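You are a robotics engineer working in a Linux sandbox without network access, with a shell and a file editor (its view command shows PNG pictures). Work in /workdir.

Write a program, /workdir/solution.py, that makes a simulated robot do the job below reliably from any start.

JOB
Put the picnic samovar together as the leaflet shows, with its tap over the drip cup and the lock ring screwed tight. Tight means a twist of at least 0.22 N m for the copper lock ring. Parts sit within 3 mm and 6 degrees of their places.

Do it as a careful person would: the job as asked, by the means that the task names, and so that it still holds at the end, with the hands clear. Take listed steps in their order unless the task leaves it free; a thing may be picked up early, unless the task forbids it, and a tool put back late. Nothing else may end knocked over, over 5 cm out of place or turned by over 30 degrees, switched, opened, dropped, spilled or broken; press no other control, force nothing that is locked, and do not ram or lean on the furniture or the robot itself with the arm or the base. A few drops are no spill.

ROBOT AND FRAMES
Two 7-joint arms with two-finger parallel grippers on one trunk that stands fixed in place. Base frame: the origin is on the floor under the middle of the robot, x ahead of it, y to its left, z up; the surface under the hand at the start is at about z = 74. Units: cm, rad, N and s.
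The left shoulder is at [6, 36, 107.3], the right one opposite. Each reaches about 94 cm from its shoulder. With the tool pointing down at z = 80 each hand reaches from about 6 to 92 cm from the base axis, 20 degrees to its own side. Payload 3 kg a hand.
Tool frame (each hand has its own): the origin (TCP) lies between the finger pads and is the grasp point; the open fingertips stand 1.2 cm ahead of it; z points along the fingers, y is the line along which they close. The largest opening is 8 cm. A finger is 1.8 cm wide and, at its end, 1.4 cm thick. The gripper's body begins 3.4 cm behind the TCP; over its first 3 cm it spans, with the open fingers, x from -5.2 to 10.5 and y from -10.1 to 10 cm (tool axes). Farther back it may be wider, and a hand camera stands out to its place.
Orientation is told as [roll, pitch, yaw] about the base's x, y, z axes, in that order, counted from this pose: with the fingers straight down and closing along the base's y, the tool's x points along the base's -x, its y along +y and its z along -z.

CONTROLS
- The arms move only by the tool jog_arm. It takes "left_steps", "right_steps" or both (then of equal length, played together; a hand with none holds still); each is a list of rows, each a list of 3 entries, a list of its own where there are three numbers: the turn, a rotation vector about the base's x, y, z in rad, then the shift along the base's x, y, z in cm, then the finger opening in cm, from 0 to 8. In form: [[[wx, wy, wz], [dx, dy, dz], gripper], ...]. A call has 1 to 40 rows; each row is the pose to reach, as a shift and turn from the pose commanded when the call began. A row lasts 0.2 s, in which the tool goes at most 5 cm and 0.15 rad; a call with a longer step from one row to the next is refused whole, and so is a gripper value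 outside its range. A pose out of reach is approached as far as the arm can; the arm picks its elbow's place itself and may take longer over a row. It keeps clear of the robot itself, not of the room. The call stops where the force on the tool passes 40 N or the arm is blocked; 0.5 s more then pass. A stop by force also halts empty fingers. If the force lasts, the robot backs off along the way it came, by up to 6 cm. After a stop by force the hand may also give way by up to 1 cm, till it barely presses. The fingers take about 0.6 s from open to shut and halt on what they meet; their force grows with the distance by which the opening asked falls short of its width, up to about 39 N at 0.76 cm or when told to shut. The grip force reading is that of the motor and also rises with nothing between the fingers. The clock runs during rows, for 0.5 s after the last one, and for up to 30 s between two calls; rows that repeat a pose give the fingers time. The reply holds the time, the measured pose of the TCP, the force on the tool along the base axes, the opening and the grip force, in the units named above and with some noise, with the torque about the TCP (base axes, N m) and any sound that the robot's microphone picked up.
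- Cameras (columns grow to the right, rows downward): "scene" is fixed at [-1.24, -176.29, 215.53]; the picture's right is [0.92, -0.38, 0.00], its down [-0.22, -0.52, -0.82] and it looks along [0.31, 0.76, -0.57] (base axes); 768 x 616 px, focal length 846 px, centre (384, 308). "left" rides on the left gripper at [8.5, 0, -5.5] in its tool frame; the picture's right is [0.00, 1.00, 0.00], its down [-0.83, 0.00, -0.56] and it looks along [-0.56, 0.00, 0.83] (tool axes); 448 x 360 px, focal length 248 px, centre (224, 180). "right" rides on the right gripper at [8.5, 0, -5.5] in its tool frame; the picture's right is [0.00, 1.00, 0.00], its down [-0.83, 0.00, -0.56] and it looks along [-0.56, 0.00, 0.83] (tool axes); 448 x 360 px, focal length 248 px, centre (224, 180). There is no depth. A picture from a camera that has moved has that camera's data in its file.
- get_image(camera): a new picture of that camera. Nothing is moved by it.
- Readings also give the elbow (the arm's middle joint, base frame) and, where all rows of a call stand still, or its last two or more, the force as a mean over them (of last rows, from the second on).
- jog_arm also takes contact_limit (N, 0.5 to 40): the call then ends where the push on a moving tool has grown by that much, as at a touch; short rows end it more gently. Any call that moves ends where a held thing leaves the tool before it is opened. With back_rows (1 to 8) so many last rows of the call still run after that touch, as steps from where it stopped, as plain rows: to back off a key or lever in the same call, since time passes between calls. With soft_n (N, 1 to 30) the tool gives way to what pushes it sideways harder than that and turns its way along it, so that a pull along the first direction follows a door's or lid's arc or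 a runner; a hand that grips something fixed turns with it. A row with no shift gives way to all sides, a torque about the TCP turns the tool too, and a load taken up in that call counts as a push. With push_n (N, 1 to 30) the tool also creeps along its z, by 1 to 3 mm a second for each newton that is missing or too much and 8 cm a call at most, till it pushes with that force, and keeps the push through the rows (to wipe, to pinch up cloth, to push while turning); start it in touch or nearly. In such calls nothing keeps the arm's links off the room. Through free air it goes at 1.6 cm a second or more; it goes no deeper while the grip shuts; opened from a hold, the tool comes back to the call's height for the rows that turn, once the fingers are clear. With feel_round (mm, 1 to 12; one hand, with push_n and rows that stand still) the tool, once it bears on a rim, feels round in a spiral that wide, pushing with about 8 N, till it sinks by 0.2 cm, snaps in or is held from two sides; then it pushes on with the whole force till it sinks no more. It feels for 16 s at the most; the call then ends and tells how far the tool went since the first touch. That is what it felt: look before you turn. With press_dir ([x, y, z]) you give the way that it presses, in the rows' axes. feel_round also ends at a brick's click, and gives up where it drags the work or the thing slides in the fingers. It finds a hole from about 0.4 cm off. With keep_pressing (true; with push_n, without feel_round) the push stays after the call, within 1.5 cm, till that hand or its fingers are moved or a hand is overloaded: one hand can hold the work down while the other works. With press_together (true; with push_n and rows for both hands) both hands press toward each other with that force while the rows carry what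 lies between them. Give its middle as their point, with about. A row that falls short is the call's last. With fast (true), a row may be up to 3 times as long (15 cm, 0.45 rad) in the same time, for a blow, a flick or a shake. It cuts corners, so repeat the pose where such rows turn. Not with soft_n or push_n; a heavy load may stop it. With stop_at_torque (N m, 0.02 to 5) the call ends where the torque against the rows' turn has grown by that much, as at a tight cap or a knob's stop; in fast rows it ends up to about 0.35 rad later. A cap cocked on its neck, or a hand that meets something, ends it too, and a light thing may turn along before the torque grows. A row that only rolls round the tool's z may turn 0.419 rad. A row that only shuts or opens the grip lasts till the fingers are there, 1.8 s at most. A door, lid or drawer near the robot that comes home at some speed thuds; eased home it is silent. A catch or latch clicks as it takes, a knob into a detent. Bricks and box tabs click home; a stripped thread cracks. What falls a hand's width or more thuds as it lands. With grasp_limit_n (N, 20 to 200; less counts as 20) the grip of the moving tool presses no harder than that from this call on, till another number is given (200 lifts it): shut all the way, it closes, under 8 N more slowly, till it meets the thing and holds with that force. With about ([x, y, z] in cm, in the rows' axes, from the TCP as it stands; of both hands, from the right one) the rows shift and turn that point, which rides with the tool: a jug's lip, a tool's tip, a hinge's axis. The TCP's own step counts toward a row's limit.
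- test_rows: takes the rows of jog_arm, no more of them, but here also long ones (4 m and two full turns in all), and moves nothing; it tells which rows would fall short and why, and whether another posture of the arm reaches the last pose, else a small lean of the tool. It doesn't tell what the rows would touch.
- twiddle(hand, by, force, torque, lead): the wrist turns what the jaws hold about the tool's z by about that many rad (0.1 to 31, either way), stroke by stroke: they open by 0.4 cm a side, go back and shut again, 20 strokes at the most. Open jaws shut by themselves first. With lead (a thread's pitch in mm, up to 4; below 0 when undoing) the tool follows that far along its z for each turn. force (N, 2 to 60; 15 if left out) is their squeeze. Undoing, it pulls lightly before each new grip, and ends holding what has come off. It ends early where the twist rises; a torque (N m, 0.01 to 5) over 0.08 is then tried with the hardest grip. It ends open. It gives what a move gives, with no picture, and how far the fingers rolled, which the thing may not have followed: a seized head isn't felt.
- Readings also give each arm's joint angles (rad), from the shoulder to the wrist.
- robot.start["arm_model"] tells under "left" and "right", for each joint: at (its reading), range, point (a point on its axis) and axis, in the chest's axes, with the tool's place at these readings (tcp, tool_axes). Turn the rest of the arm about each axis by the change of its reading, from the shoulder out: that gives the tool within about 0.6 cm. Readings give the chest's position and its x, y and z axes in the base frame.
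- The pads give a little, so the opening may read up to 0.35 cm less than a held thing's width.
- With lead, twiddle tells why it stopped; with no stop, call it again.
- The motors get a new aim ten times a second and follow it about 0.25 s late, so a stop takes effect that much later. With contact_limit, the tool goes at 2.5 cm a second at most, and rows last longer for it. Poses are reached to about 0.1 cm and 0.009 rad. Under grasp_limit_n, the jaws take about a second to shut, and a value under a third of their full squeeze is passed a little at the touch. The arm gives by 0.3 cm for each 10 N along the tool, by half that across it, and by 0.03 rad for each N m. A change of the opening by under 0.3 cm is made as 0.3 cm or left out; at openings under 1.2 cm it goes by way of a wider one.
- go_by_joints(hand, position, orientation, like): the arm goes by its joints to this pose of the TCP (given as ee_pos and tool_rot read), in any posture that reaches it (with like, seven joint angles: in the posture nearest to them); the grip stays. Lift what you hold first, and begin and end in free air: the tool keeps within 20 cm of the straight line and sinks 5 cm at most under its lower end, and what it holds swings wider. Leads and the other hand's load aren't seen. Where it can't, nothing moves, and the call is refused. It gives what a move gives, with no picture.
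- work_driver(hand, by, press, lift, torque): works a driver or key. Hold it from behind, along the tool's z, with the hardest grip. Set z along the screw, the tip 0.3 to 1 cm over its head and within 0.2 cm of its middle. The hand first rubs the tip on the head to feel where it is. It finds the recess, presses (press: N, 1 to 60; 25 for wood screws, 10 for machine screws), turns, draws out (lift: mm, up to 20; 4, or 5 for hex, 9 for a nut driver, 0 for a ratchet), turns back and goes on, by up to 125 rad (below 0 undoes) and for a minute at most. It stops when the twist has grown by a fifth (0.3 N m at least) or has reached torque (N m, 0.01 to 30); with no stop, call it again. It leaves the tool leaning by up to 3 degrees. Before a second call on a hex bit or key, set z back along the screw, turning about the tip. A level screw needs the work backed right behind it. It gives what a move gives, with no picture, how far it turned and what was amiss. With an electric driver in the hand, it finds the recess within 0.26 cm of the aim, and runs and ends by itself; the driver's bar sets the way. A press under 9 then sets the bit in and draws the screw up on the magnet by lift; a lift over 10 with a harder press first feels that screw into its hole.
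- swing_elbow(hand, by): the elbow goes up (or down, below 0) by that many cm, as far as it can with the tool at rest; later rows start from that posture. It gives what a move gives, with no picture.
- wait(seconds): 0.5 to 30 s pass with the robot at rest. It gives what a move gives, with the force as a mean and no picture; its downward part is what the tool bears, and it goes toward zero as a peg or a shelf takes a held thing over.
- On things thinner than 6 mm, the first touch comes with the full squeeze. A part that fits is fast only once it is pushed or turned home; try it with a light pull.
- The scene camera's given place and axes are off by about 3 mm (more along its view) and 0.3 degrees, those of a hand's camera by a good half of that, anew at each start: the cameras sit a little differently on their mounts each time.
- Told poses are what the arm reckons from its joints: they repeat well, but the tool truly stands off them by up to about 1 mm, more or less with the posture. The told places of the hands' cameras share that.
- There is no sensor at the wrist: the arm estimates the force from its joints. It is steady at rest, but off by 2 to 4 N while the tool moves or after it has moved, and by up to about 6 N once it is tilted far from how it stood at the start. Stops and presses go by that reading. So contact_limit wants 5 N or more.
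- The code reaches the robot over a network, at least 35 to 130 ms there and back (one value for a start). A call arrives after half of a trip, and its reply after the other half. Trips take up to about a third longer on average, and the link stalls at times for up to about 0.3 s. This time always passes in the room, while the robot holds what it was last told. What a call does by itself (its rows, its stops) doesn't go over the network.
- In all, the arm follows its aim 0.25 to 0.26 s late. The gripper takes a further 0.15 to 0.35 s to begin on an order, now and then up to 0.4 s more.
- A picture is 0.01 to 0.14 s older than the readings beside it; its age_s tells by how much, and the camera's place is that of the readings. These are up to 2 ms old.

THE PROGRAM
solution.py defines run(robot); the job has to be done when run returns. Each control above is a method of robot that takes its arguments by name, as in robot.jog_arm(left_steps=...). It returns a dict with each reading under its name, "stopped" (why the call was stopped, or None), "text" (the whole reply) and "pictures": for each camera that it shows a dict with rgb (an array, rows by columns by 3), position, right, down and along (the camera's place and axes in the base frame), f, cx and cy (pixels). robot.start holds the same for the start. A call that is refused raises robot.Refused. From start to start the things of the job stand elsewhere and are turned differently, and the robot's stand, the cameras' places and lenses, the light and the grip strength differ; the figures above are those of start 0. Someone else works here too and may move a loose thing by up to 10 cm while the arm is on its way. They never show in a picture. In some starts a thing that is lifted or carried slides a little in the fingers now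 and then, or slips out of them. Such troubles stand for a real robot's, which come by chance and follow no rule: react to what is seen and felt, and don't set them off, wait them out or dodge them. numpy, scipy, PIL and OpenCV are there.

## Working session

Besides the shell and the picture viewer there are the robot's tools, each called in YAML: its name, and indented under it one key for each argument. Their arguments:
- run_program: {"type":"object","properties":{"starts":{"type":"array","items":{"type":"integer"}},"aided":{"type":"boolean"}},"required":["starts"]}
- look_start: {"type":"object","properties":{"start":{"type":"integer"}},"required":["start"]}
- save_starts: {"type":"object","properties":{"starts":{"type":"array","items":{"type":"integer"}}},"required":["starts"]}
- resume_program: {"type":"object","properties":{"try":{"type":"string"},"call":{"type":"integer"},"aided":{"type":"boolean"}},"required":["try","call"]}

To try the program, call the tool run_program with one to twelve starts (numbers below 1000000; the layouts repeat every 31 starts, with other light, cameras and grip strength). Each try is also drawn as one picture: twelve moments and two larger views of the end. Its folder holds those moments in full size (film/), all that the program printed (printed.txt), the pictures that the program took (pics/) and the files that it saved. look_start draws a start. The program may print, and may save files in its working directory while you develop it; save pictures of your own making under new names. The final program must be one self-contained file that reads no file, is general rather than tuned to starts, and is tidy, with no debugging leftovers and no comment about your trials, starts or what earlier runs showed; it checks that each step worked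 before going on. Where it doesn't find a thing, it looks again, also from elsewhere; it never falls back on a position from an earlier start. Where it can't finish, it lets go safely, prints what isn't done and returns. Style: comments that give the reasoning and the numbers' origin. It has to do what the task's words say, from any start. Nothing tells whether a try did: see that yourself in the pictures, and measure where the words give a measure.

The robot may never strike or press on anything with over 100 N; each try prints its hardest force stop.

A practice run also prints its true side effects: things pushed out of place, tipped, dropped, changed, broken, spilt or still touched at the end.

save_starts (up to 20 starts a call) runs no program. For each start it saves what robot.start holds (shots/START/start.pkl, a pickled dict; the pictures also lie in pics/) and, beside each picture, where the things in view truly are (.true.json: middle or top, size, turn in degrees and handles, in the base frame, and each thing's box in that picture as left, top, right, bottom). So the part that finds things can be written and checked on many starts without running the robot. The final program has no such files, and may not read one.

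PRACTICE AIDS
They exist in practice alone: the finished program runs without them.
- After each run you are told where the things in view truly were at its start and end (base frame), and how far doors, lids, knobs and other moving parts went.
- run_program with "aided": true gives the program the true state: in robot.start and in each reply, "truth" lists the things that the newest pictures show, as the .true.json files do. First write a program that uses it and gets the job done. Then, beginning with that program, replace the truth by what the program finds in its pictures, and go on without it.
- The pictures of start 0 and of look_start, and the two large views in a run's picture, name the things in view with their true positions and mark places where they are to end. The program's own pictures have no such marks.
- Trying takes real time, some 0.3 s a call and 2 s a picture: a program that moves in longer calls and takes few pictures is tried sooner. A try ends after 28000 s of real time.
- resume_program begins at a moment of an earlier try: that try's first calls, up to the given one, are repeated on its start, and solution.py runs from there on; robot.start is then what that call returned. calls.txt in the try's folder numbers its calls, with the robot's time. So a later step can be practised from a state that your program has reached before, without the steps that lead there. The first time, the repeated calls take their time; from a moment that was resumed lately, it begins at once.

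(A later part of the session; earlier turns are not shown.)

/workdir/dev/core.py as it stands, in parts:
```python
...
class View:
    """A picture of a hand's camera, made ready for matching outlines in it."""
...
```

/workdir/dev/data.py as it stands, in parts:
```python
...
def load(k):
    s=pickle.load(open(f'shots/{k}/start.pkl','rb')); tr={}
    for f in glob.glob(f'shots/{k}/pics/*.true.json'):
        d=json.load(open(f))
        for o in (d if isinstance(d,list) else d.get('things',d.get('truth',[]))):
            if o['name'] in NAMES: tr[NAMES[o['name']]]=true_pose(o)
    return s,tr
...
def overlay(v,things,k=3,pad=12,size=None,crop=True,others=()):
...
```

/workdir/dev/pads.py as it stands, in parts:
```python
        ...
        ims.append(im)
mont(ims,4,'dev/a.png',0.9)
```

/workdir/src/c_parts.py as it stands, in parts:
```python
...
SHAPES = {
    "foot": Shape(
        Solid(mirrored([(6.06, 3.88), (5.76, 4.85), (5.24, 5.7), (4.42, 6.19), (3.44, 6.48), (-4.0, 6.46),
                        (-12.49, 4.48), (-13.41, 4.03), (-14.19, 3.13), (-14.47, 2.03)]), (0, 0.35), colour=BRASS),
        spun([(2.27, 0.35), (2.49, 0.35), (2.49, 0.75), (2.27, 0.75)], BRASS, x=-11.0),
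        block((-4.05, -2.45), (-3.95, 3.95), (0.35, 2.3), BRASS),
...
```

```bash
cd /workdir && ls runs/014*/ runs/014*/pics | head -30; grep -v search runs/014*/log.txt | cut -c1-175 | sed -n '216,300p'
```

```text
runs/014_start0/:
calls.txt
film
film.png
log.txt
pics
printed.txt
shots.pkl
solution.py

runs/014_start0/pics:
000_left.json
000_left.png
000_right.json
000_right.png
000_scene.json
000_scene.png
003_right.json
003_right.png
007_left.json
007_left.png
013_left.json
013_left.png
020_right.json
020_right.png
023_right.json
023_right.png
038_right.json
038_right.png
045_left.json
[121   216] PLAN tank cost 0.8 left grasp [-0.28  0.   -0.  ] spin 0.00
[121   216] PICK tank left 
[121   216] PARK right
[122   219]   jog_ l 9  [80.77, 32.13, 96.54] [-0.002, -0.002, -0.279] F [0.0, -2.6, -0.2] w 6.5 0.0  
[123   220]   jog_ l 2  [80.87, 32.28, 96.48] [0.0, -0.002, -0.277] F [-0.1, -1.9, 0.1] w 6.5 0.1  
[124   220]   look 26 left
[124   220]     fit tank [26] s0.35 sup 0.67 sh 0.93 n890 [80.78 32.22 74.6 ] h-1.0 t0.0 d[-0.06  0.03  0.07] ERR [ 0.01  0.07 -0.  ] h-0.0 tt0
[125   222]   jog_ l 4  [80.82, 32.19, 92.44] [0.002, 0.005, -0.277] F [0.7, -1.9, 0.0] w 6.5 0.1  
[126   224]   jog_ l 9 {'contact_limit': 8} [80.74, 32.22, 88.88] [0.002, 0.0, -0.285] F [0.6, -1.0, 0.2] w 6.5 0.1  
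[127   224]   look 27 left
[127   224]     fit tank [26, 27] s0.1 sup 0.70 sh 0.93 n1689 [80.78 32.22 74.61] h-1.0 t0.0 d[0.   0.   0.01] ERR [0.01 0.07 0.01] h-0.0 tt0
[128   226]   jog_ l 3  [80.75, 32.26, 88.9] [-0.002, 0.0, -0.284] F [0.7, -0.6, 0.1] w 3.67 39.0  
[129   227]   jog_ l 3  [80.75, 32.24, 90.84] [0.0, 0.0, -0.284] F [-0.5, -1.9, -5.6] w 3.67 38.9  
[129   227] PUT left 
[130   228]   jog_ l 1  [80.76, 32.24, 91.41] [0.0, 0.0, -0.284] F [0.1, -1.3, -6.4] w 3.67 39.2  
[131   231]   jog_ l 13  [74.96, -0.24, 98.21] [-0.007, 0.002, -0.428] F [0.5, -1.8, -5.3] w 3.67 39.3  
[132   232]   jog_ l 2  [75.02, -0.3, 97.66] [-0.009, 0.002, -0.421] F [0.9, -1.5, -5.2] w 3.67 39.3  
[133   232]   look 28 left
[133   232]     fit tank* [28] s0.06 sup 0.68 sh 0.87 n787 [75.   -0.45 83.37] h-8.8 t0.6 d[ 0.01 -0.05 -0.  ] ERR [0.06 0.   0.07] h0.2 tt0
[133   232]     fit tank* [28] s0.35 sup 0.67 sh 0.88 n789 [75.01 -0.45 83.37] h-8.8 t0.6 d[ 0.01 -0.05 -0.  ] ERR [ 0.07 -0.    0.07] h0.2 tt0
[133   232]     fit foot [28] s0.2 sup 0.91 sh 0.24 n219 [74.91 -0.41 73.81] h-9.3 t0.3 d[-0.03 -0.04 -0.12] ERR [ 0.08 -0.06 -0.19] h-0.3 tt0
[134   234]   jog_ l 4  [74.92, -0.31, 94.96] [0.0, 0.0, -0.429] F [-0.1, -2.2, -5.2] w 3.67 39.1  
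[135   234]   look 29 left
[135   234]     fit tank* [29] s0.06 sup 0.68 sh 0.87 n780 [74.97 -0.37 80.65] h-9.3 t0.2 d[-0.   -0.01 -0.02] ERR [0.05 0.03 0.05] h0.7 tt0
[135   234]     fit tank* [29] s0.35 sup 0.68 sh 0.87 n788 [74.98 -0.37 80.65] h-9.3 t0.2 d[ 0.   -0.01 -0.02] ERR [0.05 0.03 0.05] h0.7 tt0
[135   234]     fit foot [28, 29] s0.08 sup 0.89 sh 0.21 n365 [74.92 -0.42 73.75] h-9.4 t0.3 d[ 0.01 -0.   -0.07] ERR [ 0.09 -0.07 -0.25] h-0.4 tt0
[136   235]   jog_ l 3  [74.93, -0.33, 94.43] [0.0, 0.0, -0.429] F [-0.1, -1.7, -4.8] w 3.67 38.8  
[137   237]   jog_ l 9 {'contact_limit': 6} [74.93, -0.31, 93.51] [0.0, 0.0, -0.429] F [-0.1, -2.0, -3.8] w 3.67 39.2 stopped in row 7 (left hand): the force on the tool chang
[138   238]   jog_ l 1  [74.85, -0.28, 94.05] [-0.009, 0.001, -0.43] F [-0.8, -2.1, -5.3] w 3.67 38.6  
[139   239]   jog_ l 2  [74.88, -0.29, 94.88] [0.002, 0.002, -0.438] F [-0.5, -2.1, -5.3] w 3.67 39.1  
[140   239]   look 30 left
[140   239]     fit tank* [30] s0.06 sup 0.67 sh 0.87 n786 [74.91 -0.33 80.6 ] h-9.9 t0.2 d[-0.01 -0.02  0.03] ERR [-0.02  0.07 -0.  ] h0.1 tt0
[140   239]     fit tank* [30] s0.35 sup 0.67 sh 0.87 n782 [74.91 -0.33 80.59] h-9.9 t0.2 d[-0.01 -0.02  0.03] ERR [-0.02  0.07 -0.01] h0.1 tt0
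[140   239]     fit foot [28, 29, 30] s0.08 sup 0.85 sh 0.21 n542 [74.93 -0.43 73.76] h-9.4 t0.3 d[ 0.01 -0.01  0.01] ERR [ 0.11 -0.07 -0.24] h-0.4 tt0
[141   240]   jog_ l 2  [74.95, -0.42, 94.55] [0.002, 0.0, -0.429] F [0.3, -2.1, -5.2] w 3.67 39.6  
[142   243]   jog_ l 9 {'contact_limit': 9} [75.0, -0.3, 93.5] [0.002, 0.002, -0.429] F [0.2, -2.0, -5.3] w 3.67 39.3 stopped in row 8 (left hand): the force on the tool chang
[143   260]   jog_ l 4 {'push_n': 10, 'feel_round': 3, 'press_dir': [-0.0031526701980624104, -0.0038681508738496575, -0.9999875489622057]} [75.13, -0.17, 93.54] [-0.005, 0.007
[144   261]   jog_ l 1  [75.02, -0.27, 93.8] [0.002, -0.002, -0.417] F [-0.8, -2.0, -5.4] w 3.67 39.7  
[145   263]   jog_ l 3  [74.97, -0.29, 94.88] [0.002, -0.002, -0.426] F [-0.6, -1.2, -5.9] w 3.67 39.0  
[146   263]   look 31 left
[146   263]     fit tank* [31] s0.06 sup 0.68 sh 0.87 n787 [74.97 -0.33 80.59] h-9.2 t0.2 d[-0.08  0.02 -0.01] ERR [ 0.03  0.02 -0.01] h-0.2 tt0
[146   263]     fit tank* [31] s0.35 sup 0.68 sh 0.87 n787 [74.97 -0.33 80.59] h-9.2 t0.2 d[-0.09  0.02 -0.  ] ERR [ 0.03  0.02 -0.01] h-0.2 tt0
[146   263]     fit foot [28, 29, 30, 31] s0.08 sup 0.88 sh 0.21 n736 [74.93 -0.42 73.77] h-9.4 t0.3 d[-0.01  0.    0.01] ERR [ 0.1  -0.07 -0.23] h-0.4 tt0
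[147   265]   jog_ l 2  [74.98, -0.32, 94.52] [0.002, -0.002, -0.426] F [0.0, -1.1, -6.1] w 3.67 39.1  
[148   267]   jog_ l 9 {'contact_limit': 12} [74.94, -0.32, 93.51] [-0.002, -0.002, -0.433] F [-0.2, -2.0, -5.3] w 3.67 39.1 stopped in row 9 (left hand): the force on the too
[149   284]   jog_ l 4 {'push_n': 10, 'feel_round': 3, 'press_dir': [-0.0031526701980624104, -0.0038681508738496575, -0.9999875489622057]} [75.17, -0.28, 93.55] [-0.001, 0.003
[150   286]   jog_ l 1  [75.09, -0.28, 93.81] [-0.002, -0.005, -0.419] F [-0.4, -2.1, -6.2] w 3.67 38.8  
[150   286] MISHAP in put the tank does not go into its seat
[150   286] PUT_BACK left
[151   287]   jog_ l 3  [75.16, -0.33, 98.02] [-0.001, -0.007, -0.418] F [0.0, -2.3, -5.4] w 3.67 39.0  
[152   290]   jog_ l 13  [80.7, 32.25, 91.42] [0.0, -0.009, -0.286] F [0.2, -2.5, -5.6] w 3.67 39.3  
[153   291]   jog_ l 2  [80.71, 32.26, 91.36] [0.011, -0.002, -0.275] F [0.4, -2.3, -5.9] w 3.67 39.0  
[154   294]   jog_ l 15 {'contact_limit': 6.0} [80.78, 32.22, 88.9] [0.005, 0.0, -0.283] F [0.6, -2.6, -4.8] w 3.67 38.7 stopped in row 13 (left hand): the force on the tool c
[154   294] LET_GO left
[155   297]   jog_ l 3  [80.82, 32.22, 88.79] [0.005, 0.0, -0.283] F [0.6, -2.0, -0.2] w 6.47 0.1  
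[156   298]   jog_ l 6  [80.79, 32.24, 95.56] [0.005, 0.0, -0.283] F [-0.8, -2.4, -0.6] w 6.47 0.1  
[156   298] SURVEY tank
[157   301]   jog_ r 5  [59.95, -31.99, 104.01] [0.002, 0.002, 0.005] F [-3.2, -0.7, 0.8] w 7.98 0.1  
[158   302]   jog_ r 2  [59.96, -31.98, 104.01] [0.002, 0.002, -0.005] F [-3.1, 0.4, -0.6] w 7.98 0.2  
[159   302]   look 32 right
[160   303]   jog_ l 1  [80.81, 32.3, 97.64] [0.005, 0.0, -0.283] F [-0.9, -2.4, -0.8] w 6.47 0.0  
[161   305]   jog_ l 6  [59.88, 29.99, 103.94] [-0.004, -0.011, 0.0] F [1.2, -1.4, -0.4] w 7.98 0.0  
[162   306]   jog_ l 2  [60.1, 29.94, 104.16] [0.0, 0.007, 0.0] F [0.1, -1.4, -0.8] w 7.98 0.1  
[163   306]   look 33 left
[163   306] PARK right
[164   308]   jog_ r 5  [46.02, -40.0, 105.02] [-0.002, -0.011, -0.004] F [-1.6, -1.7, 0.7] w 7.98 0.1  
[165   309]   jog_ r 2  [46.0, -39.99, 105.03] [-0.007, 0.003, 0.003] F [-4.2, -1.8, 0.1] w 7.98 0.0  
[166   311]   jog_ l 8  [60.02, 1.07, 103.97] [0.003, 0.002, -0.005] F [-0.1, -1.6, 0.6] w 7.98 0.0  
[167   312]   jog_ l 2  [59.97, 0.96, 103.99] [0.0, 0.0, 0.003] F [0.0, -1.9, 1.0] w 7.98 0.1  
[168   312]   look 34 left
[168   312]     fit tray [32, 33, 34] s0.4 sup 0.59 sh 1.00 n1749 [ 73.51 -34.88  73.79] h3.5 t0.0 d[ 0.04 -0.07 -0.03] 
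[168   312]     fit tray [32, 33, 34] s0.4 sup 0.51 sh 1.00 n1970 [74.23 28.41 73.95] h-0.9 t0.0 d[ 0.03 -0.06 -0.08] 
[168   312]     fit stack [32, 33, 34] s0.4 sup 0.64 sh 1.00 n3547 [74.99 -0.41 73.98] h-9.2 t0.3 d[0.07 0.01 0.22] 
[168   312]     fit lid [32, 33, 34] s0.2 sup 0.78 sh 1.00 n438 [ 82.49 -40.53  74.63] h-0.0 t0.0 d[-0. -0. -0.] ERR [ 0.19 -0.03  0.03] h-0.0 tt0
[168   312]     fit pot [32, 33, 34] s0.2 sup 0.59 sh 1.00 n850 [ 76.27 -28.84  74.58] h3.1 t0.0 d[ 0.05 -0.   -0.02] ERR [ 0.15 -0.04 -0.02] h0.1 tt0
[168   312]     fit cover [32, 33, 34] s0.2 sup 0.87 sh 1.00 n121 [ 63.95 -42.99  74.77] h0.0 t0.0 d[-0.    0.    0.03] ERR [0.05 0.01 0.17] h-0.0 tt0
[168   312]     fit key [32, 33, 34] s0.2 sup 0.60 sh 0.89 n152 [64.59 20.   74.57] h178.1 t0.0 d[ 0.03  0.02 -0.01] ERR [-0.01 -0.   -0.03] h179.1 tt0
[168   312]     fit ring [32, 33, 34] s0.2 sup 0.92 sh 1.00 n195 [64.08 35.5  74.62] h0.0 t0.0 d[-0.01 -0.01  0.06] ERR [-0.02  0.    0.02] h0.0 tt0
[168   312]     fit crown [32, 33, 34] s0.2 sup 0.75 sh 1.00 n313 [ 72.54 -43.07  74.71] h0.0 t0.0 d[-0.01 -0.01  0.01] ERR [ 0.14 -0.07  0.11] h-0.0 tt0
[168   312]     fit tank [32, 33, 34] s0.2 sup 0.57 sh 1.00 n1439 [80.76 32.31 74.52] h-0.8 t0.3 d[-0.    0.08 -0.09] ERR [-0.01  0.06 -0.08] h0.2 tt0
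[168   312] PLAN tank cost 0.8 left grasp [-0.28  0.    0.  ] spin 0.00
[168   312] PICK tank left 
[168   312] PARK right
[169   320]   jog_ l 10  [80.81, 32.21, 96.53] [-0.002, 0.003, -0.279] F [0.2, -1.3, -0.6] w 6.47 0.0  
[170   321]   jog_ l 2  [80.87, 32.32, 96.51] [-0.002, 0.003, -0.279] F [0.3, -1.4, -0.6] w 6.47 0.1  
```

```bash
cd /workdir && cat > dev/sv.py <<'E'
from data import *
import glob
def shots(run):
    return pickle.load(open(glob.glob(f'runs/{run:03d}_*/shots.pkl')[0],'rb'))
def vw(s):
    v=View(s['picture'],s['tool'],s['width'],s['mount']); v.raw=s['picture']['rgb']; return v
def show(run,idx,out='dev/a.png',size=(620,480),names=None,truth=False,crop=False):
    S=shots(run); ims=[]
    for i in idx:
        s=S[i]; v=vw(s); P=dict(s['poses'])
        if s['held']: P[s['held']]=s['tool']@s['grip']
        for n,p,_ in s['fits']:
            if n in SHAPES: P[n]=p
        if truth: P.update({n:t[0] for n,t in s['truth'].items()})
        th=[(SHAPES[n],p) for n,p in P.items() if names is None or n in names]
        im=overlay(v,th,size=size,crop=crop,others=[(SHAPES[n],p) for n,p in P.items() if names is not None and n not in names]) if th else cv2.resize(v.raw,None,fx=size[0]/448,fy=size[0]/448)[::-1,::-1].copy()
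        cv2.putText(im,f'{i} c{s["call"]}',(4,16),0,0.5,(255,255,0),1); ims.append(im)
    return ims
E
cat dev/mont.py; python3 - <<'E'
import sys; sys.path.append('dev')
from sv import *
S=shots(14)
for i in (10,11,12,13,14): print(i,S[i]['call'],S[i]['truth'].get('drawer',[np.eye(4)])[0][:3,3])
E
sed -n 55,70p runs/014*/calls.txt | cut -c1-200; grep -v search runs/014*/log.txt | cut -c1-175 | awk '/PLAN key/{f=1} f' | grep -v "jog_.* w [0-9. ]*$" | cut -c1-260
```

```text
import sys,glob
from PIL import Image,ImageDraw
def mont(ims,cols,out,scale=1,labels=None):
    ims=[m if isinstance(m,Image.Image) else Image.fromarray(m) for m in ims]
    w=int(max(m.width for m in ims)*scale); h=int(max(m.height for m in ims)*scale)
    M=Image.new('RGB',(w*cols,h*((len(ims)+cols-1)//cols)))
    for i,m in enumerate(ims):
        m=m.resize((int(m.width*scale),int(m.height*scale)),Image.LANCZOS)
        if labels: ImageDraw.Draw(m).text((3,3),str(labels[i]),fill=(255,0,0))
        M.paste(m,(w*(i%cols),h*(i//cols)))
    M.save(out)
if __name__=='__main__':
    out,cols,scale=sys.argv[1],int(sys.argv[2]),float(sys.argv[3])
    mont([Image.open(f).convert('RGB') for f in sys.argv[4:]],cols,out,scale,[f.split('/')[-1] for f in sys.argv[4:]])
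10 53 [ 63.4  -32.87  74.6 ]
11 59 [ 63.4  -32.87  74.6 ]
12 65 [ 69.56 -34.76  74.6 ]
13 68 [ 69.56 -34.76  74.6 ]
14 73 [ 69.56 -34.76  74.6 ]
55 107.1 s jog_arm
56 108.0 s jog_arm
57 111.4 s jog_arm
58 114.0 s jog_arm
59 114.0 s get_image
60 115.5 s jog_arm
61 116.9 s jog_arm
62 118.9 s jog_arm
63 122.3 s jog_arm
64 123.2 s jog_arm
65 123.2 s get_image
66 125.6 s jog_arm
67 127.3 s jog_arm
68 127.4 s get_image
69 129.0 s jog_arm
70 129.9 s jog_arm
[248   492] PLAN key cost 2.9 left grasp [-0.04 -0.3  -0.  ] spin -3.14
[248   492] PICK key left 
[248   492] PARK right
[251   496]   look 51 left
[251   496]     fit key [51] s0.35 sup 0.78 sh 0.88 n83 [64.56 20.06 74.59] h179.1 t0.0 d[-0.02  0.06  0.02] ERR [-0.04  0.06 -0.01] h-179.9 tt0
[254   499]   look 52 left
[254   499]     fit key [51, 52] s0.1 sup 0.81 sh 0.88 n157 [64.55 20.05 74.59] h179.1 t0.0 d[-0.01 -0.01  0.01] ERR [-0.05  0.05 -0.01] h-179.9 tt0
[256   502] PUT left 
[260   506]   look 53 left
[260   506]     fit key* [53] s0.06 sup 0.67 sh 1.00 n87 [66.61  1.28 87.23] h168.8 t0.5 d[ 0.05 -0.03 -0.02] ERR [ 0.01 -0.02  0.03] h-179.2 tt1
[260   506]     fit key* [53] s0.35 sup 0.72 sh 1.00 n87 [66.7   1.25 87.26] h169.5 t2.9 d[ 0.15 -0.05  0.02] ERR [ 0.1  -0.05  0.06] h-178.5 tt1
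[260   506]     fit tank [53] s0.2 sup 0.60 sh 0.68 n543 [75.02 -0.25 79.17] h-10.6 t0.0 d[0.07 0.02 0.09] ERR [ 0.1   0.1  -0.03] h0.4 tt0
[262   508]   look 54 left
[262   508]     fit key* [54] s0.06 sup 0.79 sh 1.00 n87 [66.75  1.41 84.69] h169.5 t0.3 d[ 0.    0.   -0.01] ERR [ 0.05  0.11 -0.01] h-178.5 tt3
[262   508]     fit key* [54] s0.35 sup 0.84 sh 1.00 n87 [66.73  1.4  84.66] h169.5 t1.0 d[-0.01 -0.   -0.04] ERR [ 0.03  0.1  -0.04] h-178.5 tt3
[262   508]     fit tank [53, 54] s0.08 sup 0.55 sh 0.70 n1025 [75.   -0.23 79.19] h-10.5 t0.0 d[-0.02  0.02  0.02] ERR [ 0.08  0.12 -0.01] h0.5 tt0
[264   513]   jog_ l 13 {'contact_limit': 6} [66.71, 1.31, 86.19] [0.003, -0.243, -0.197] F [-1.0, -1.4, 1.0] w 2.46 39.0 stopped in row 12 (left hand): the force on the tool 
[264   513] LET_GO left
[267   516]   look 55 left
[267   516]     fit tank [55] s0.1 sup 0.59 sh 0.57 n491 [74.97 -0.18 79.2 ] h-10.1 t0.0 d[-0.03  0.04  0.01] ERR [0.05 0.11 0.  ] h-0.1 tt0
[267   516]     fit key [55] s0.15 sup 0.77 sh 0.82 n77 [66.55  1.34 81.81] h169.6 t0.1 d[-0.04  0.02  0.01] ERR [0.05 0.04 0.01] h-179.4 tt0
[267   516] MISFIT key 0.05 0.4
[267   516] PLAN lid cost 3.9 right grasp [-0.  0. -0.] spin 0.79
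[267   516] PICK lid right 
[267   516] PARK left
[273   527]   look 56 right
[273   527]     fit lid [56] s0.35 sup 0.87 sh 1.00 n336 [ 82.33 -40.45  74.7 ] h-0.0 t0.0 d[-0.15  0.07  0.08] ERR [0.03 0.05 0.1 ] h-0.0 tt0
[276   530]   look 57 right
[276   530]     fit lid [56, 57] s0.1 sup 0.88 sh 1.00 n622 [ 82.34 -40.44  74.68] h-0.0 t0.0 d[ 0.01  0.01 -0.02] ERR [0.04 0.06 0.08] h-0.0 tt0
[278   533] PUT right 
[282   539]   look 58 right
[282   539]     fit lid* [58] s0.06 sup 0.86 sh 0.92 n280 [75.02 -0.18 98.55] h34.8 t0.4 d[0.01 0.01 0.01] ERR [0.02 0.02 0.15] h-0.0 tt0
[282   539]     fit lid* [58] s0.35 sup 0.86 sh 0.92 n280 [75.02 -0.18 98.55] h34.8 t0.5 d[0.01 0.01 0.01] ERR [0.02 0.02 0.15] h-0.0 tt0
[282   539]     fit tank [58] s0.2 sup 0.65 sh 0.60 n565 [74.93 -0.25 79.23] h-10.1 t0.0 d[-0.04 -0.07  0.02] ERR [0.01 0.04 0.03] h-0.1 tt0
[284   540]   look 59 right
[284   540]     fit lid* [59] s0.06 sup 0.86 sh 0.92 n282 [74.94 -0.22 95.95] h34.9 t0.2 d[-0.01 -0.03 -0.02] ERR [-0.06  0.08  0.15] h-0.0 tt0
[284   540]     fit lid* [59] s0.35 sup 0.87 sh 0.92 n282 [74.94 -0.23 95.96] h34.9 t0.2 d[-0.01 -0.03 -0.02] ERR [-0.06  0.07  0.16] h-0.0 tt0
[284   540]     fit tank [58, 59] s0.08 sup 0.64 sh 0.56 n997 [74.92 -0.25 79.22] h-10.1 t0.0 d[-0.01  0.   -0.01] ERR [-0.    0.05  0.02] h-0.1 tt0
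[286   548]   jog_ r 26 {'contact_limit': 6} [74.97, -0.21, 92.91] [0.003, 0.0, 0.606] F [-3.2, 1.0, -0.1] w 4.93 38.9 stopped in row 26 (right hand): the force on the tool ch
[286   548] LET_GO right
[289   551]   look 60 right
[289   551]     fit tank [60] s0.1 sup 0.61 sh 0.58 n530 [74.93 -0.25 79.22] h-10.0 t0.0 d[ 0.01 -0.    0.  ] ERR [0.   0.05 0.02] h0.0 tt0
[289   551]     fit lid [60] s0.15 sup 0.84 sh 0.72 n241 [75.02 -0.28 90.02] h-10.0 t0.2 d[ 0.09 -0.02  0.1 ] ERR [0.02 0.02 0.12] h-0.0 tt0
[289   551] MISFIT lid 0.13 0.2
[289   551] PLAN ring cost 2.6 left grasp [ 0.  -0.1 -0. ] spin -0.26
[289   551] PICK ring left 
[289   551] PARK right
[295   560]   look 61 left
[295   560]     fit ring [61] s0.35 sup 0.73 sh 1.00 n179 [64.05 35.55 74.57] h-0.0 t0.0 d[-0.01  0.05 -0.08] ERR [-0.05  0.05 -0.03] h0.0 tt0
[298   564]   look 62 left
[298   564]     fit ring [61, 62] s0.1 sup 0.77 sh 1.00 n353 [64.04 35.55 74.61] h0.0 t0.0 d[-0.02 -0.01  0.04] ERR [-0.06  0.05  0.01] h0.0 tt0
[300   567] PUT left 
[304   572]   look 63 left
[304   572]     fit ring* [63] s0.06 sup 0.71 sh 1.00 n174 [75.09 -0.26 98.51] h-24.7 t0.3 d[ 0.03 -0.   -0.01] ERR [-0.01  0.04  0.01] h0.0 tt0
[304   572]     fit ring* [63] s0.35 sup 0.75 sh 1.00 n174 [75.23 -0.32 98.43] h-24.6 t0.9 d[ 0.17 -0.07 -0.08] ERR [ 0.13 -0.02 -0.07] h0.0 tt0
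[304   572]     fit tank [63] s0.2 sup 0.65 sh 0.46 n437 [74.93 -0.22 79.16] h-9.8 t0.0 d[-0.    0.03 -0.07] ERR [ 0.    0.08 -0.04] h0.2 tt0
[306   574]   look 64 left
[306   574]     fit ring* [64] s0.06 sup 0.66 sh 1.00 n174 [74.9  -0.21 95.81] h-25.1 t0.1 d[ 0.01 -0.03  0.04] ERR [0.   0.09 0.01] h0.0 tt0
[306   574]     fit ring* [64] s0.35 sup 0.65 sh 1.00 n174 [74.96 -0.24 95.78] h-25.0 t0.4 d[ 0.07 -0.05  0.01] ERR [ 0.06  0.06 -0.02] h0.0 tt0
[306   574]     fit tank [63, 64] s0.08 sup 0.65 sh 0.44 n799 [74.91 -0.23 79.19] h-9.8 t0.0 d[-0.02 -0.01  0.03] ERR [-0.02  0.07 -0.01] h0.2 tt0
[308   579]   jog_ l 14 {'contact_limit': 6} [74.88, -0.22, 94.49] [0.0, -0.099, -0.424] F [-1.2, -0.6, 1.1] w 5.54 39.1 stopped in row 13 (left hand): the force on the tool c
[308   579] LET_GO left
[311   582]   look 65 left
[311   582]     fit tank [65] s0.1 sup 0.64 sh 0.47 n448 [74.89 -0.24 79.21] h-9.7 t0.0 d[-0.01 -0.01  0.02] ERR [0.06 0.05 0.01] h0.3 tt0
[311   582]     fit ring [65] s0.15 sup 0.78 sh 0.74 n131 [74.94 -0.24 93.07] h-9.7 t0.1 d[ 0.05  0.01 -0.04] ERR [ 0.04  0.06 -0.03] h0.0 tt0
[311   582] MISFIT ring 0.06 0.1
[311   582] TIGHTEN
[311   582] PARK left
[313   586] HOLD_TANK right 
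[316   591]   look 66 right
[316   591]     fit tank [66] s0.25 sup 0.57 sh 0.84 n456 [74.85 -0.12 79.18] h-9.2 t0.0 d[-0.04  0.12 -0.03] ERR [ 0.03  0.17 -0.02] h0.8 tt0
[323   601]   look 67 left
[323   601]     fit ring [67] s0.1 sup 0.71 sh 0.73 n132 [74.89 -0.12 93.06] h-9.2 t0.0 d[-0.02 -0.   -0.02] ERR [ 0.09  0.08 -0.04] h0.0 tt0
[326   679]   twid l 0 {'by': 25, 'force': 15, 'torque': 0.38, 'lead': 2.0} [75.04, -0.31, 93.99] [0.004, 0.004, -2.477] F [-1.0, -1.1, 0.0] w 6.92 0.1 the twist at the wrist 
[327   681] FREE_TANK right
[329   684] PARK right
[332   689] PLAN crown cost 0.8 right grasp [ 0.  -0.1 -0. ] spin 0.52
[332   689] PICK crown right 
[332   689] PARK left
[337   700]   look 68 right
[337   700]     fit crown [68] s0.35 sup 0.72 sh 1.00 n311 [ 72.47 -42.96  74.69] h0.0 t0.0 d[-0.03  0.1  -0.02] ERR [0.07 0.04 0.09] h-0.0 tt0
[340   703]   look 69 right
[340   703]     fit crown [68, 69] s0.1 sup 0.74 sh 1.00 n586 [ 72.47 -42.95  74.69] h0.0 t0.0 d[ 0.    0.01 -0.01] ERR [0.07 0.05 0.09] h-0.0 tt0
[342   706] PUT right 
[346   712]   look 70 right
[346   712]     fit crown* [70] s0.06 sup 0.73 sh 0.99 n273 [74.89 -0.1  98.51] h20.6 t0.3 d[0.02 0.01 0.  ] ERR [-0.01  0.1   0.11] h-0.0 tt0
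[346   712]     fit crown* [70] s0.35 sup 0.73 sh 0.99 n273 [74.9  -0.1  98.51] h20.6 t0.3 d[0.02 0.01 0.  ] ERR [-0.    0.1   0.11] h-0.0 tt0
[346   712]     fit tank [70] s0.2 sup 0.58 sh 0.50 n474 [75.05 -0.35 79.24] h-11.0 t0.0 d[ 0.21 -0.22  0.08] ERR [0.03 0.   0.04] h0.0 tt0
[348   713]   look 71 right
[348   713]     fit crown* [71] s0.06 sup 0.77 sh 0.99 n273 [74.96 -0.35 95.85] h19.1 t0.2 d[-0.03 -0.01 -0.03] ERR [-0.04  0.05  0.05] h-0.0 tt0
[348   713]     fit crown* [71] s0.35 sup 0.78 sh 0.99 n273 [74.96 -0.35 95.85] h19.2 t0.2 d[-0.03 -0.02 -0.03] ERR [-0.04  0.05  0.05] h-0.0 tt0
[348   713]     fit tank [70, 71] s0.08 sup 0.61 sh 0.43 n789 [75.03 -0.36 79.23] h-11.0 t0.0 d[-0.02 -0.01 -0.01] ERR [ 0.01 -0.01  0.03] h-0.0 tt0
[350   718]   jog_ r 11 {'contact_limit': 6} [75.04, -0.36, 96.51] [0.0, -0.103, 0.332] F [-3.0, 1.6, -1.0] w 5.71 38.9 stopped in row 11 (right hand): the force on the tool c
[350   718] LET_GO right
[353   721]   look 72 right
[353   721]     fit tank [72] s0.1 sup 0.63 sh 0.41 n393 [75.05 -0.4  79.19] h-11.0 t0.0 d[ 0.02 -0.04 -0.04] ERR [ 0.04 -0.05 -0.01] h0.0 tt0
[353   721]     fit crown [72] s0.15 sup 0.79 sh 0.94 n292 [75.04 -0.41 93.78] h-11.0 t0.2 d[-0.01 -0.02  0.09] ERR [-0.06 -0.01  0.08] h-0.0 tt0
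[353   721] MISFIT crown 0.10 0.2
[353   721] PLAN pot cost 0.9 right grasp [ 0.58 -0.1  -0.  ] spin 0.00
[353   721] PICK pot right 
[353   721] PARK left
[356   726]   look 73 right
[356   726]     fit pot [73] s0.35 sup 0.67 sh 1.00 n419 [ 76.15 -28.73  74.72] h3.2 t0.0 d[-0.11  0.12  0.15] ERR [0.04 0.07 0.12] h0.2 tt0
[359   730]   look 74 right
[359   730]     fit pot [73, 74] s0.1 sup 0.69 sh 1.00 n775 [ 76.15 -28.73  74.73] h3.2 t0.0 d[-0.01 -0.    0.01] ERR [0.04 0.07 0.13] h0.2 tt0
[362   734] PUT right 
[366   739]   look 75 right
[366   739]     fit pot* [75] s0.06 sup 0.68 sh 0.87 n353 [ 75.06  -0.41 100.27] h-11.6 t0.2 d[-0.03 -0.04 -0.04] ERR [-0.   -0.02  0.17] h-0.6 tt0
[366   739]     fit pot* [75] s0.35 sup 0.67 sh 0.87 n353 [ 75.06  -0.42 100.27] h-11.7 t0.4 d[-0.02 -0.05 -0.04] ERR [ 0.   -0.03  0.17] h-0.7 tt0
[366   739]     fit crown [75] s0.2 sup 0.69 sh 0.59 n182 [75.05 -0.42 93.75] h-11.0 t0.0 d[ 0.   -0.    0.06] ERR [-0.05 -0.02  0.05] h-0.0 tt0
[368   740]   look 76 right
[368   740]     fit pot* [76] s0.06 sup 0.68 sh 0.86 n348 [74.99 -0.45 97.79] h-10.9 t0.3 d[0.04 0.   0.04] ERR [-0.07  0.05  0.19] h0.1 tt1
[368   740]     fit pot* [76] s0.35 sup 0.66 sh 0.85 n345 [75.03 -0.44 97.78] h-11.2 t0.2 d[0.08 0.01 0.03] ERR [-0.03  0.06  0.18] h-0.2 tt1
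[368   740]     fit crown [75, 76] s0.08 sup 0.75 sh 0.40 n225 [75.04 -0.4  93.82] h-11.0 t0.0 d[-0.01  0.01  0.07] ERR [-0.06 -0.    0.12] h-0.0 tt0
[370   744]   jog_ r 9 {'contact_limit': 6} [75.06, -0.32, 102.56] [0.002, -0.11, 0.339] F [-2.8, 0.2, 0.0] w 4.42 38.7 stopped in row 8 (right hand): the force on the tool ch
[370   744] LET_GO right
[373   747]   look 77 right
[373   747]     fit crown [77] s0.1 sup 0.57 sh 0.11 n35 [75.13 -0.36 93.87] h-11.0 t0.0 d[0.1  0.04 0.04] ERR [0.03 0.04 0.17] h-0.0 tt0
[373   747]     fit pot [77] s0.15 sup 0.66 sh 1.00 n419 [75.   -0.42 96.05] h-10.8 t0.3 d[-0.14 -0.06 -0.02] ERR [-0.06 -0.02  0.15] h0.2 tt0
[373   747] MISFIT pot 0.15 0.3
[373   747] PLAN cover cost 1.2 right grasp [ 0.  -0.1 -0. ] spin 0.79
[373   747] PICK cover right 
[373   747] PARK left
[376   752]   look 78 right
[376   752]     fit cover [78] s0.35 sup 0.84 sh 1.00 n120 [ 63.95 -42.93  74.72] h-0.0 t0.0 d[ 0.03  0.05 -0.07] ERR [0.05 0.07 0.12] h-0.0 tt0
[379   756]   look 79 right
[379   756]     fit cover [78, 79] s0.1 sup 0.81 sh 1.00 n243 [ 63.99 -42.93  74.64] h0.0 t0.0 d[ 0.05 -0.01 -0.08] ERR [0.09 0.07 0.04] h-0.0 tt0
[382   760] PUT right 
[386   766]   look 80 right
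[386   766]     fit cover* [80] s0.06 sup 0.66 sh 0.81 n101 [ 74.94  -0.37 105.42] h34.1 t0.2 d[-0.02  0.    0.01] ERR [-0.06  0.03  0.12] h-0.0 tt0
[386   766]     fit cover* [80] s0.35 sup 0.64 sh 0.80 n100 [ 74.92  -0.38 105.42] h34.0 t0.6 d[-0.03 -0.    0.01] ERR [-0.08  0.02  0.12] h-0.0 tt0
[386   766]     fit pot [80] s0.2 sup 0.66 sh 0.97 n405 [75.04 -0.38 96.01] h-10.7 t0.0 d[ 0.04  0.04 -0.05] ERR [-0.02  0.01  0.11] h0.3 tt0
[388   767]   look 81 right
[388   767]     fit cover* [81] s0.06 sup 0.74 sh 0.78 n97 [ 75.03  -0.5  102.73] h34.1 t0.4 d[-0.02 -0.03  0.02] ERR [-0.07  0.    0.13] h-0.0 tt0
[388   767]     fit cover* [81] s0.35 sup 0.74 sh 0.78 n101 [ 74.99  -0.52 102.74] h34.1 t1.5 d[-0.06 -0.05  0.03] ERR [-0.11 -0.02  0.14] h-0.0 tt0
[388   767]     fit pot [80, 81] s0.08 sup 0.63 sh 0.88 n707 [75.02 -0.4  96.02] h-10.7 t0.0 d[-0.02 -0.01  0.01] ERR [-0.04 -0.    0.12] h0.3 tt0
[390   771]   jog_ r 8 {'contact_limit': 6} [75.03, -0.36, 104.11] [-0.007, -0.112, 0.597] F [-1.8, 0.1, 0.4] w 1.29 39.0 stopped in row 8 (right hand): the force on the tool 
[390   771] LET_GO right
[393   774]   look 82 right
[393   774]     fit pot [82] s0.1 sup 0.59 sh 0.75 n312 [75.05 -0.43 96.06] h-10.7 t0.0 d[ 0.03 -0.03  0.04] ERR [-0.01 -0.03  0.16] h0.3 tt0
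[393   774]     fit cover [82] s0.15 sup 0.81 sh 0.98 n120 [ 75.09  -0.41 101.2 ] h-10.7 t0.4 d[ 0.04  0.02 -0.06] ERR [0.09 0.09 0.1 ] h-0.0 tt0
[393   774] MISFIT cover 0.08 0.4
[393   774] PARK left
[393   774] PARK right
[395   778] END 1459 s real
```

```bash
cd /workdir && grep -v search runs/014*/log.txt | awk '/TIGHTEN/{f=1} f' | grep -E "jog_|twid" | head -20 | cut -c1-520; grep -E "feel_round" runs/014*/log.txt | head -2 | cut -c130-900;  grep -v search runs/014*/log.txt | awk '/^\[24[0-8]/' | cut -c1-200
```

```text
[312   585]   jog_ l 13  [45.96, 39.98, 104.94] [0.005, -0.003, -0.007] F [-1.1, -1.7, 0.1] w 7.56 0.1  
[313   586]   jog_ l 2  [46.06, 40.0, 105.02] [-0.003, 0.0, 0.002] F [-1.5, -1.2, -0.1] w 7.56 0.0  
[314   590]   jog_ r 15  [72.68, -13.19, 93.8] [0.0, -1.096, 1.401] F [-3.9, -1.1, 0.4] w 8.01 0.1  
[315   591]   jog_ r 3  [72.67, -13.17, 91.49] [-0.004, -1.105, 1.405] F [-2.1, -0.2, 1.2] w 8.01 0.1  
[317   592]   jog_ r 3  [73.15, -10.45, 90.13] [0.002, -1.096, 1.408] F [-5.0, -1.9, -0.7] w 8.01 0.0  
[318   594]   jog_ r 7 {'contact_limit': 8} [73.6, -7.85, 88.82] [0.002, -1.096, 1.41] F [-3.0, -0.8, 1.1] w 8.01 0.1  
[319   596]   jog_ r 3  [73.68, -7.96, 88.82] [-0.003, -1.105, 1.408] F [-2.0, -2.1, 0.1] w 5.66 19.4  
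[320   597]   jog_ r 2  [73.58, -7.81, 88.82] [-0.002, -1.096, 1.413] F [-2.8, -2.9, 0.2] w 5.66 19.7  
[321   600]   jog_ l 13  [74.95, -0.07, 100.47] [0.002, 0.002, -0.159] F [-1.0, -2.1, 0.5] w 7.56 0.0  
[322   601]   jog_ l 2  [74.86, -0.17, 100.4] [0.0, 0.0, -0.159] F [-1.1, -2.2, 0.6] w 7.56 0.0  
[324   602]   jog_ l 4  [74.88, -0.1, 96.37] [0.002, 0.002, -0.168] F [-0.9, -1.9, 0.5] w 7.56 0.2  
[325   604]   jog_ l 5 {'contact_limit': 8} [74.91, -0.15, 94.41] [0.0, 0.0, -0.159] F [-0.9, -1.8, -0.1] w 7.56 0.1  
[326   679]   twid l 0 {'by': 25, 'force': 15, 'torque': 0.38, 'lead': 2.0} [75.04, -0.31, 93.99] [0.004, 0.004, -2.477] F [-1.0, -1.1, 0.0] w 6.92 0.1 the twist at the wrist rose to the torque asked for ['fingers rolled: 18.71', 'strokes: 8']
[327   681]   jog_ l 6  [75.05, -0.25, 99.97] [0.004, 0.004, -2.477] F [-0.4, -1.6, -0.9] w 7.53 0.1  
[328   682]   jog_ r 3  [73.57, -7.73, 88.8] [0.011, -1.096, 1.408] F [-4.0, 1.5, -0.2] w 8.01 0.1  
[329   684]   jog_ r 5  [72.76, -12.97, 91.54] [0.009, -1.096, 1.408] F [-3.1, 0.3, 0.4] w 8.01 0.1  
[330   685]   jog_ r 1  [72.73, -13.0, 93.59] [0.011, -1.096, 1.408] F [-2.4, 0.0, -1.0] w 8.01 0.0  
[331   688]   jog_ r 15  [45.99, -39.96, 104.93] [-0.002, -0.003, 0.005] F [-2.5, 0.0, 0.3] w 8.01 0.0  
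[332   689]   jog_ r 2  [46.01, -40.05, 105.06] [0.002, 0.005, -0.003] F [-2.8, 0.5, -2.0] w 8.01 0.1  
[333   694]   jog_ l 21  [45.94, 39.98, 104.98] [-0.003, 0.002, 0.005] F [-0.3, -1.2, -1.3] w 7.53 0.1  
9622057]} [75.13, -0.17, 93.54] [-0.005, 0.007, -0.426] F [-3.2, -1.7, 2.2] w 3.67 39.1  ['the left tool went since the first touch: [0.16, 0.19, 0.03]']
9622057]} [75.17, -0.28, 93.55] [-0.001, 0.003, -0.445] F [-4.1, -0.3, 3.1] w 3.67 39.1  ['the left tool went since the first touch: [0.22, 0.07, 0.03]']
[240   464]   look 49 left
[240   464]     fit tank* [49] s0.06 sup 0.67 sh 0.87 n785 [74.85 -0.25 80.65] h-9.2 t0.7 d[-0.12  0.05 -0.02] ERR [-0.08  0.09  0.15] h-0.2 tt1
[240   464]     fit tank* [49] s0.35 sup 0.67 sh 0.87 n784 [74.84 -0.25 80.64] h-9.2 t0.8 d[-0.12  0.06 -0.02] ERR [-0.09  0.1   0.14] h-0.2 tt1
[240   464]     fit foot [46, 47, 48, 49] s0.08 sup 0.87 sh 0.21 n715 [74.93 -0.44 73.81] h-9.4 t0.3 d[ 0.01 -0.    0.01] ERR [ 0.1  -0.09 -0.19] h-0.4 tt0
[241   465]   jog_ l 2  [74.95, -0.42, 94.48] [0.002, -0.002, -0.426] F [0.0, -1.8, -4.6] w 3.67 39.3  
[242   468]   jog_ l 9 {'contact_limit': 12} [74.9, -0.39, 93.5] [-0.002, -0.003, -0.433] F [-0.3, -2.1, -3.1] w 3.67 39.2 stopped in row 9 (left hand): the force on the tool changed by as much as was
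[243   485]   jog_ l 4 {'push_n': 10, 'feel_round': 3, 'press_dir': [-0.003133336331174536, -0.0038726115525506083, -0.999987592464626]} [75.01, -0.18, 93.49] [-0.003, -0.003, -0.447] F [-3.1, -1.3, 5
[243   485] LET_GO left
[244   488]   jog_ l 3  [75.02, -0.18, 93.49] [-0.003, -0.001, -0.447] F [-0.2, -1.9, 0.8] w 6.47 0.1  
[245   489]   jog_ l 6  [75.12, -0.13, 99.86] [-0.003, -0.002, -0.429] F [-0.9, -1.6, -0.8] w 6.47 0.0  
[246   491]   jog_ l 4  [62.17, 1.79, 100.88] [-0.005, 0.0, -0.164] F [-1.3, -2.1, -0.1] w 7.98 0.1  
[247   492]   jog_ l 2  [62.18, 1.8, 100.87] [-0.004, 0.004, -0.166] F [-1.6, -1.7, -0.2] w 7.98 0.1  
[248   492]   look 50 left
[248   492]     fit foot [50] s0.1 sup 0.70 sh 0.52 n501 [75.01 -0.41 73.87] h-9.2 t0.3 d[0.08 0.04 0.07] ERR [ 0.19  0.02 -0.13] h0.8 tt0
[248   492]     fit tank [50] s0.15 sup 0.65 sh 1.00 n901 [74.95 -0.27 79.16] h-10.8 t0.6 d[-0.07  0.12  0.09] ERR [ 0.03  0.08 -0.04] h0.2 tt0
[248   492] MISFIT tank 0.17 1.6
[248   492] PLAN key cost 2.9 left grasp [-0.04 -0.3  -0.  ] spin -3.14
[248   492] PICK key left 
[248   492] PARK right
```

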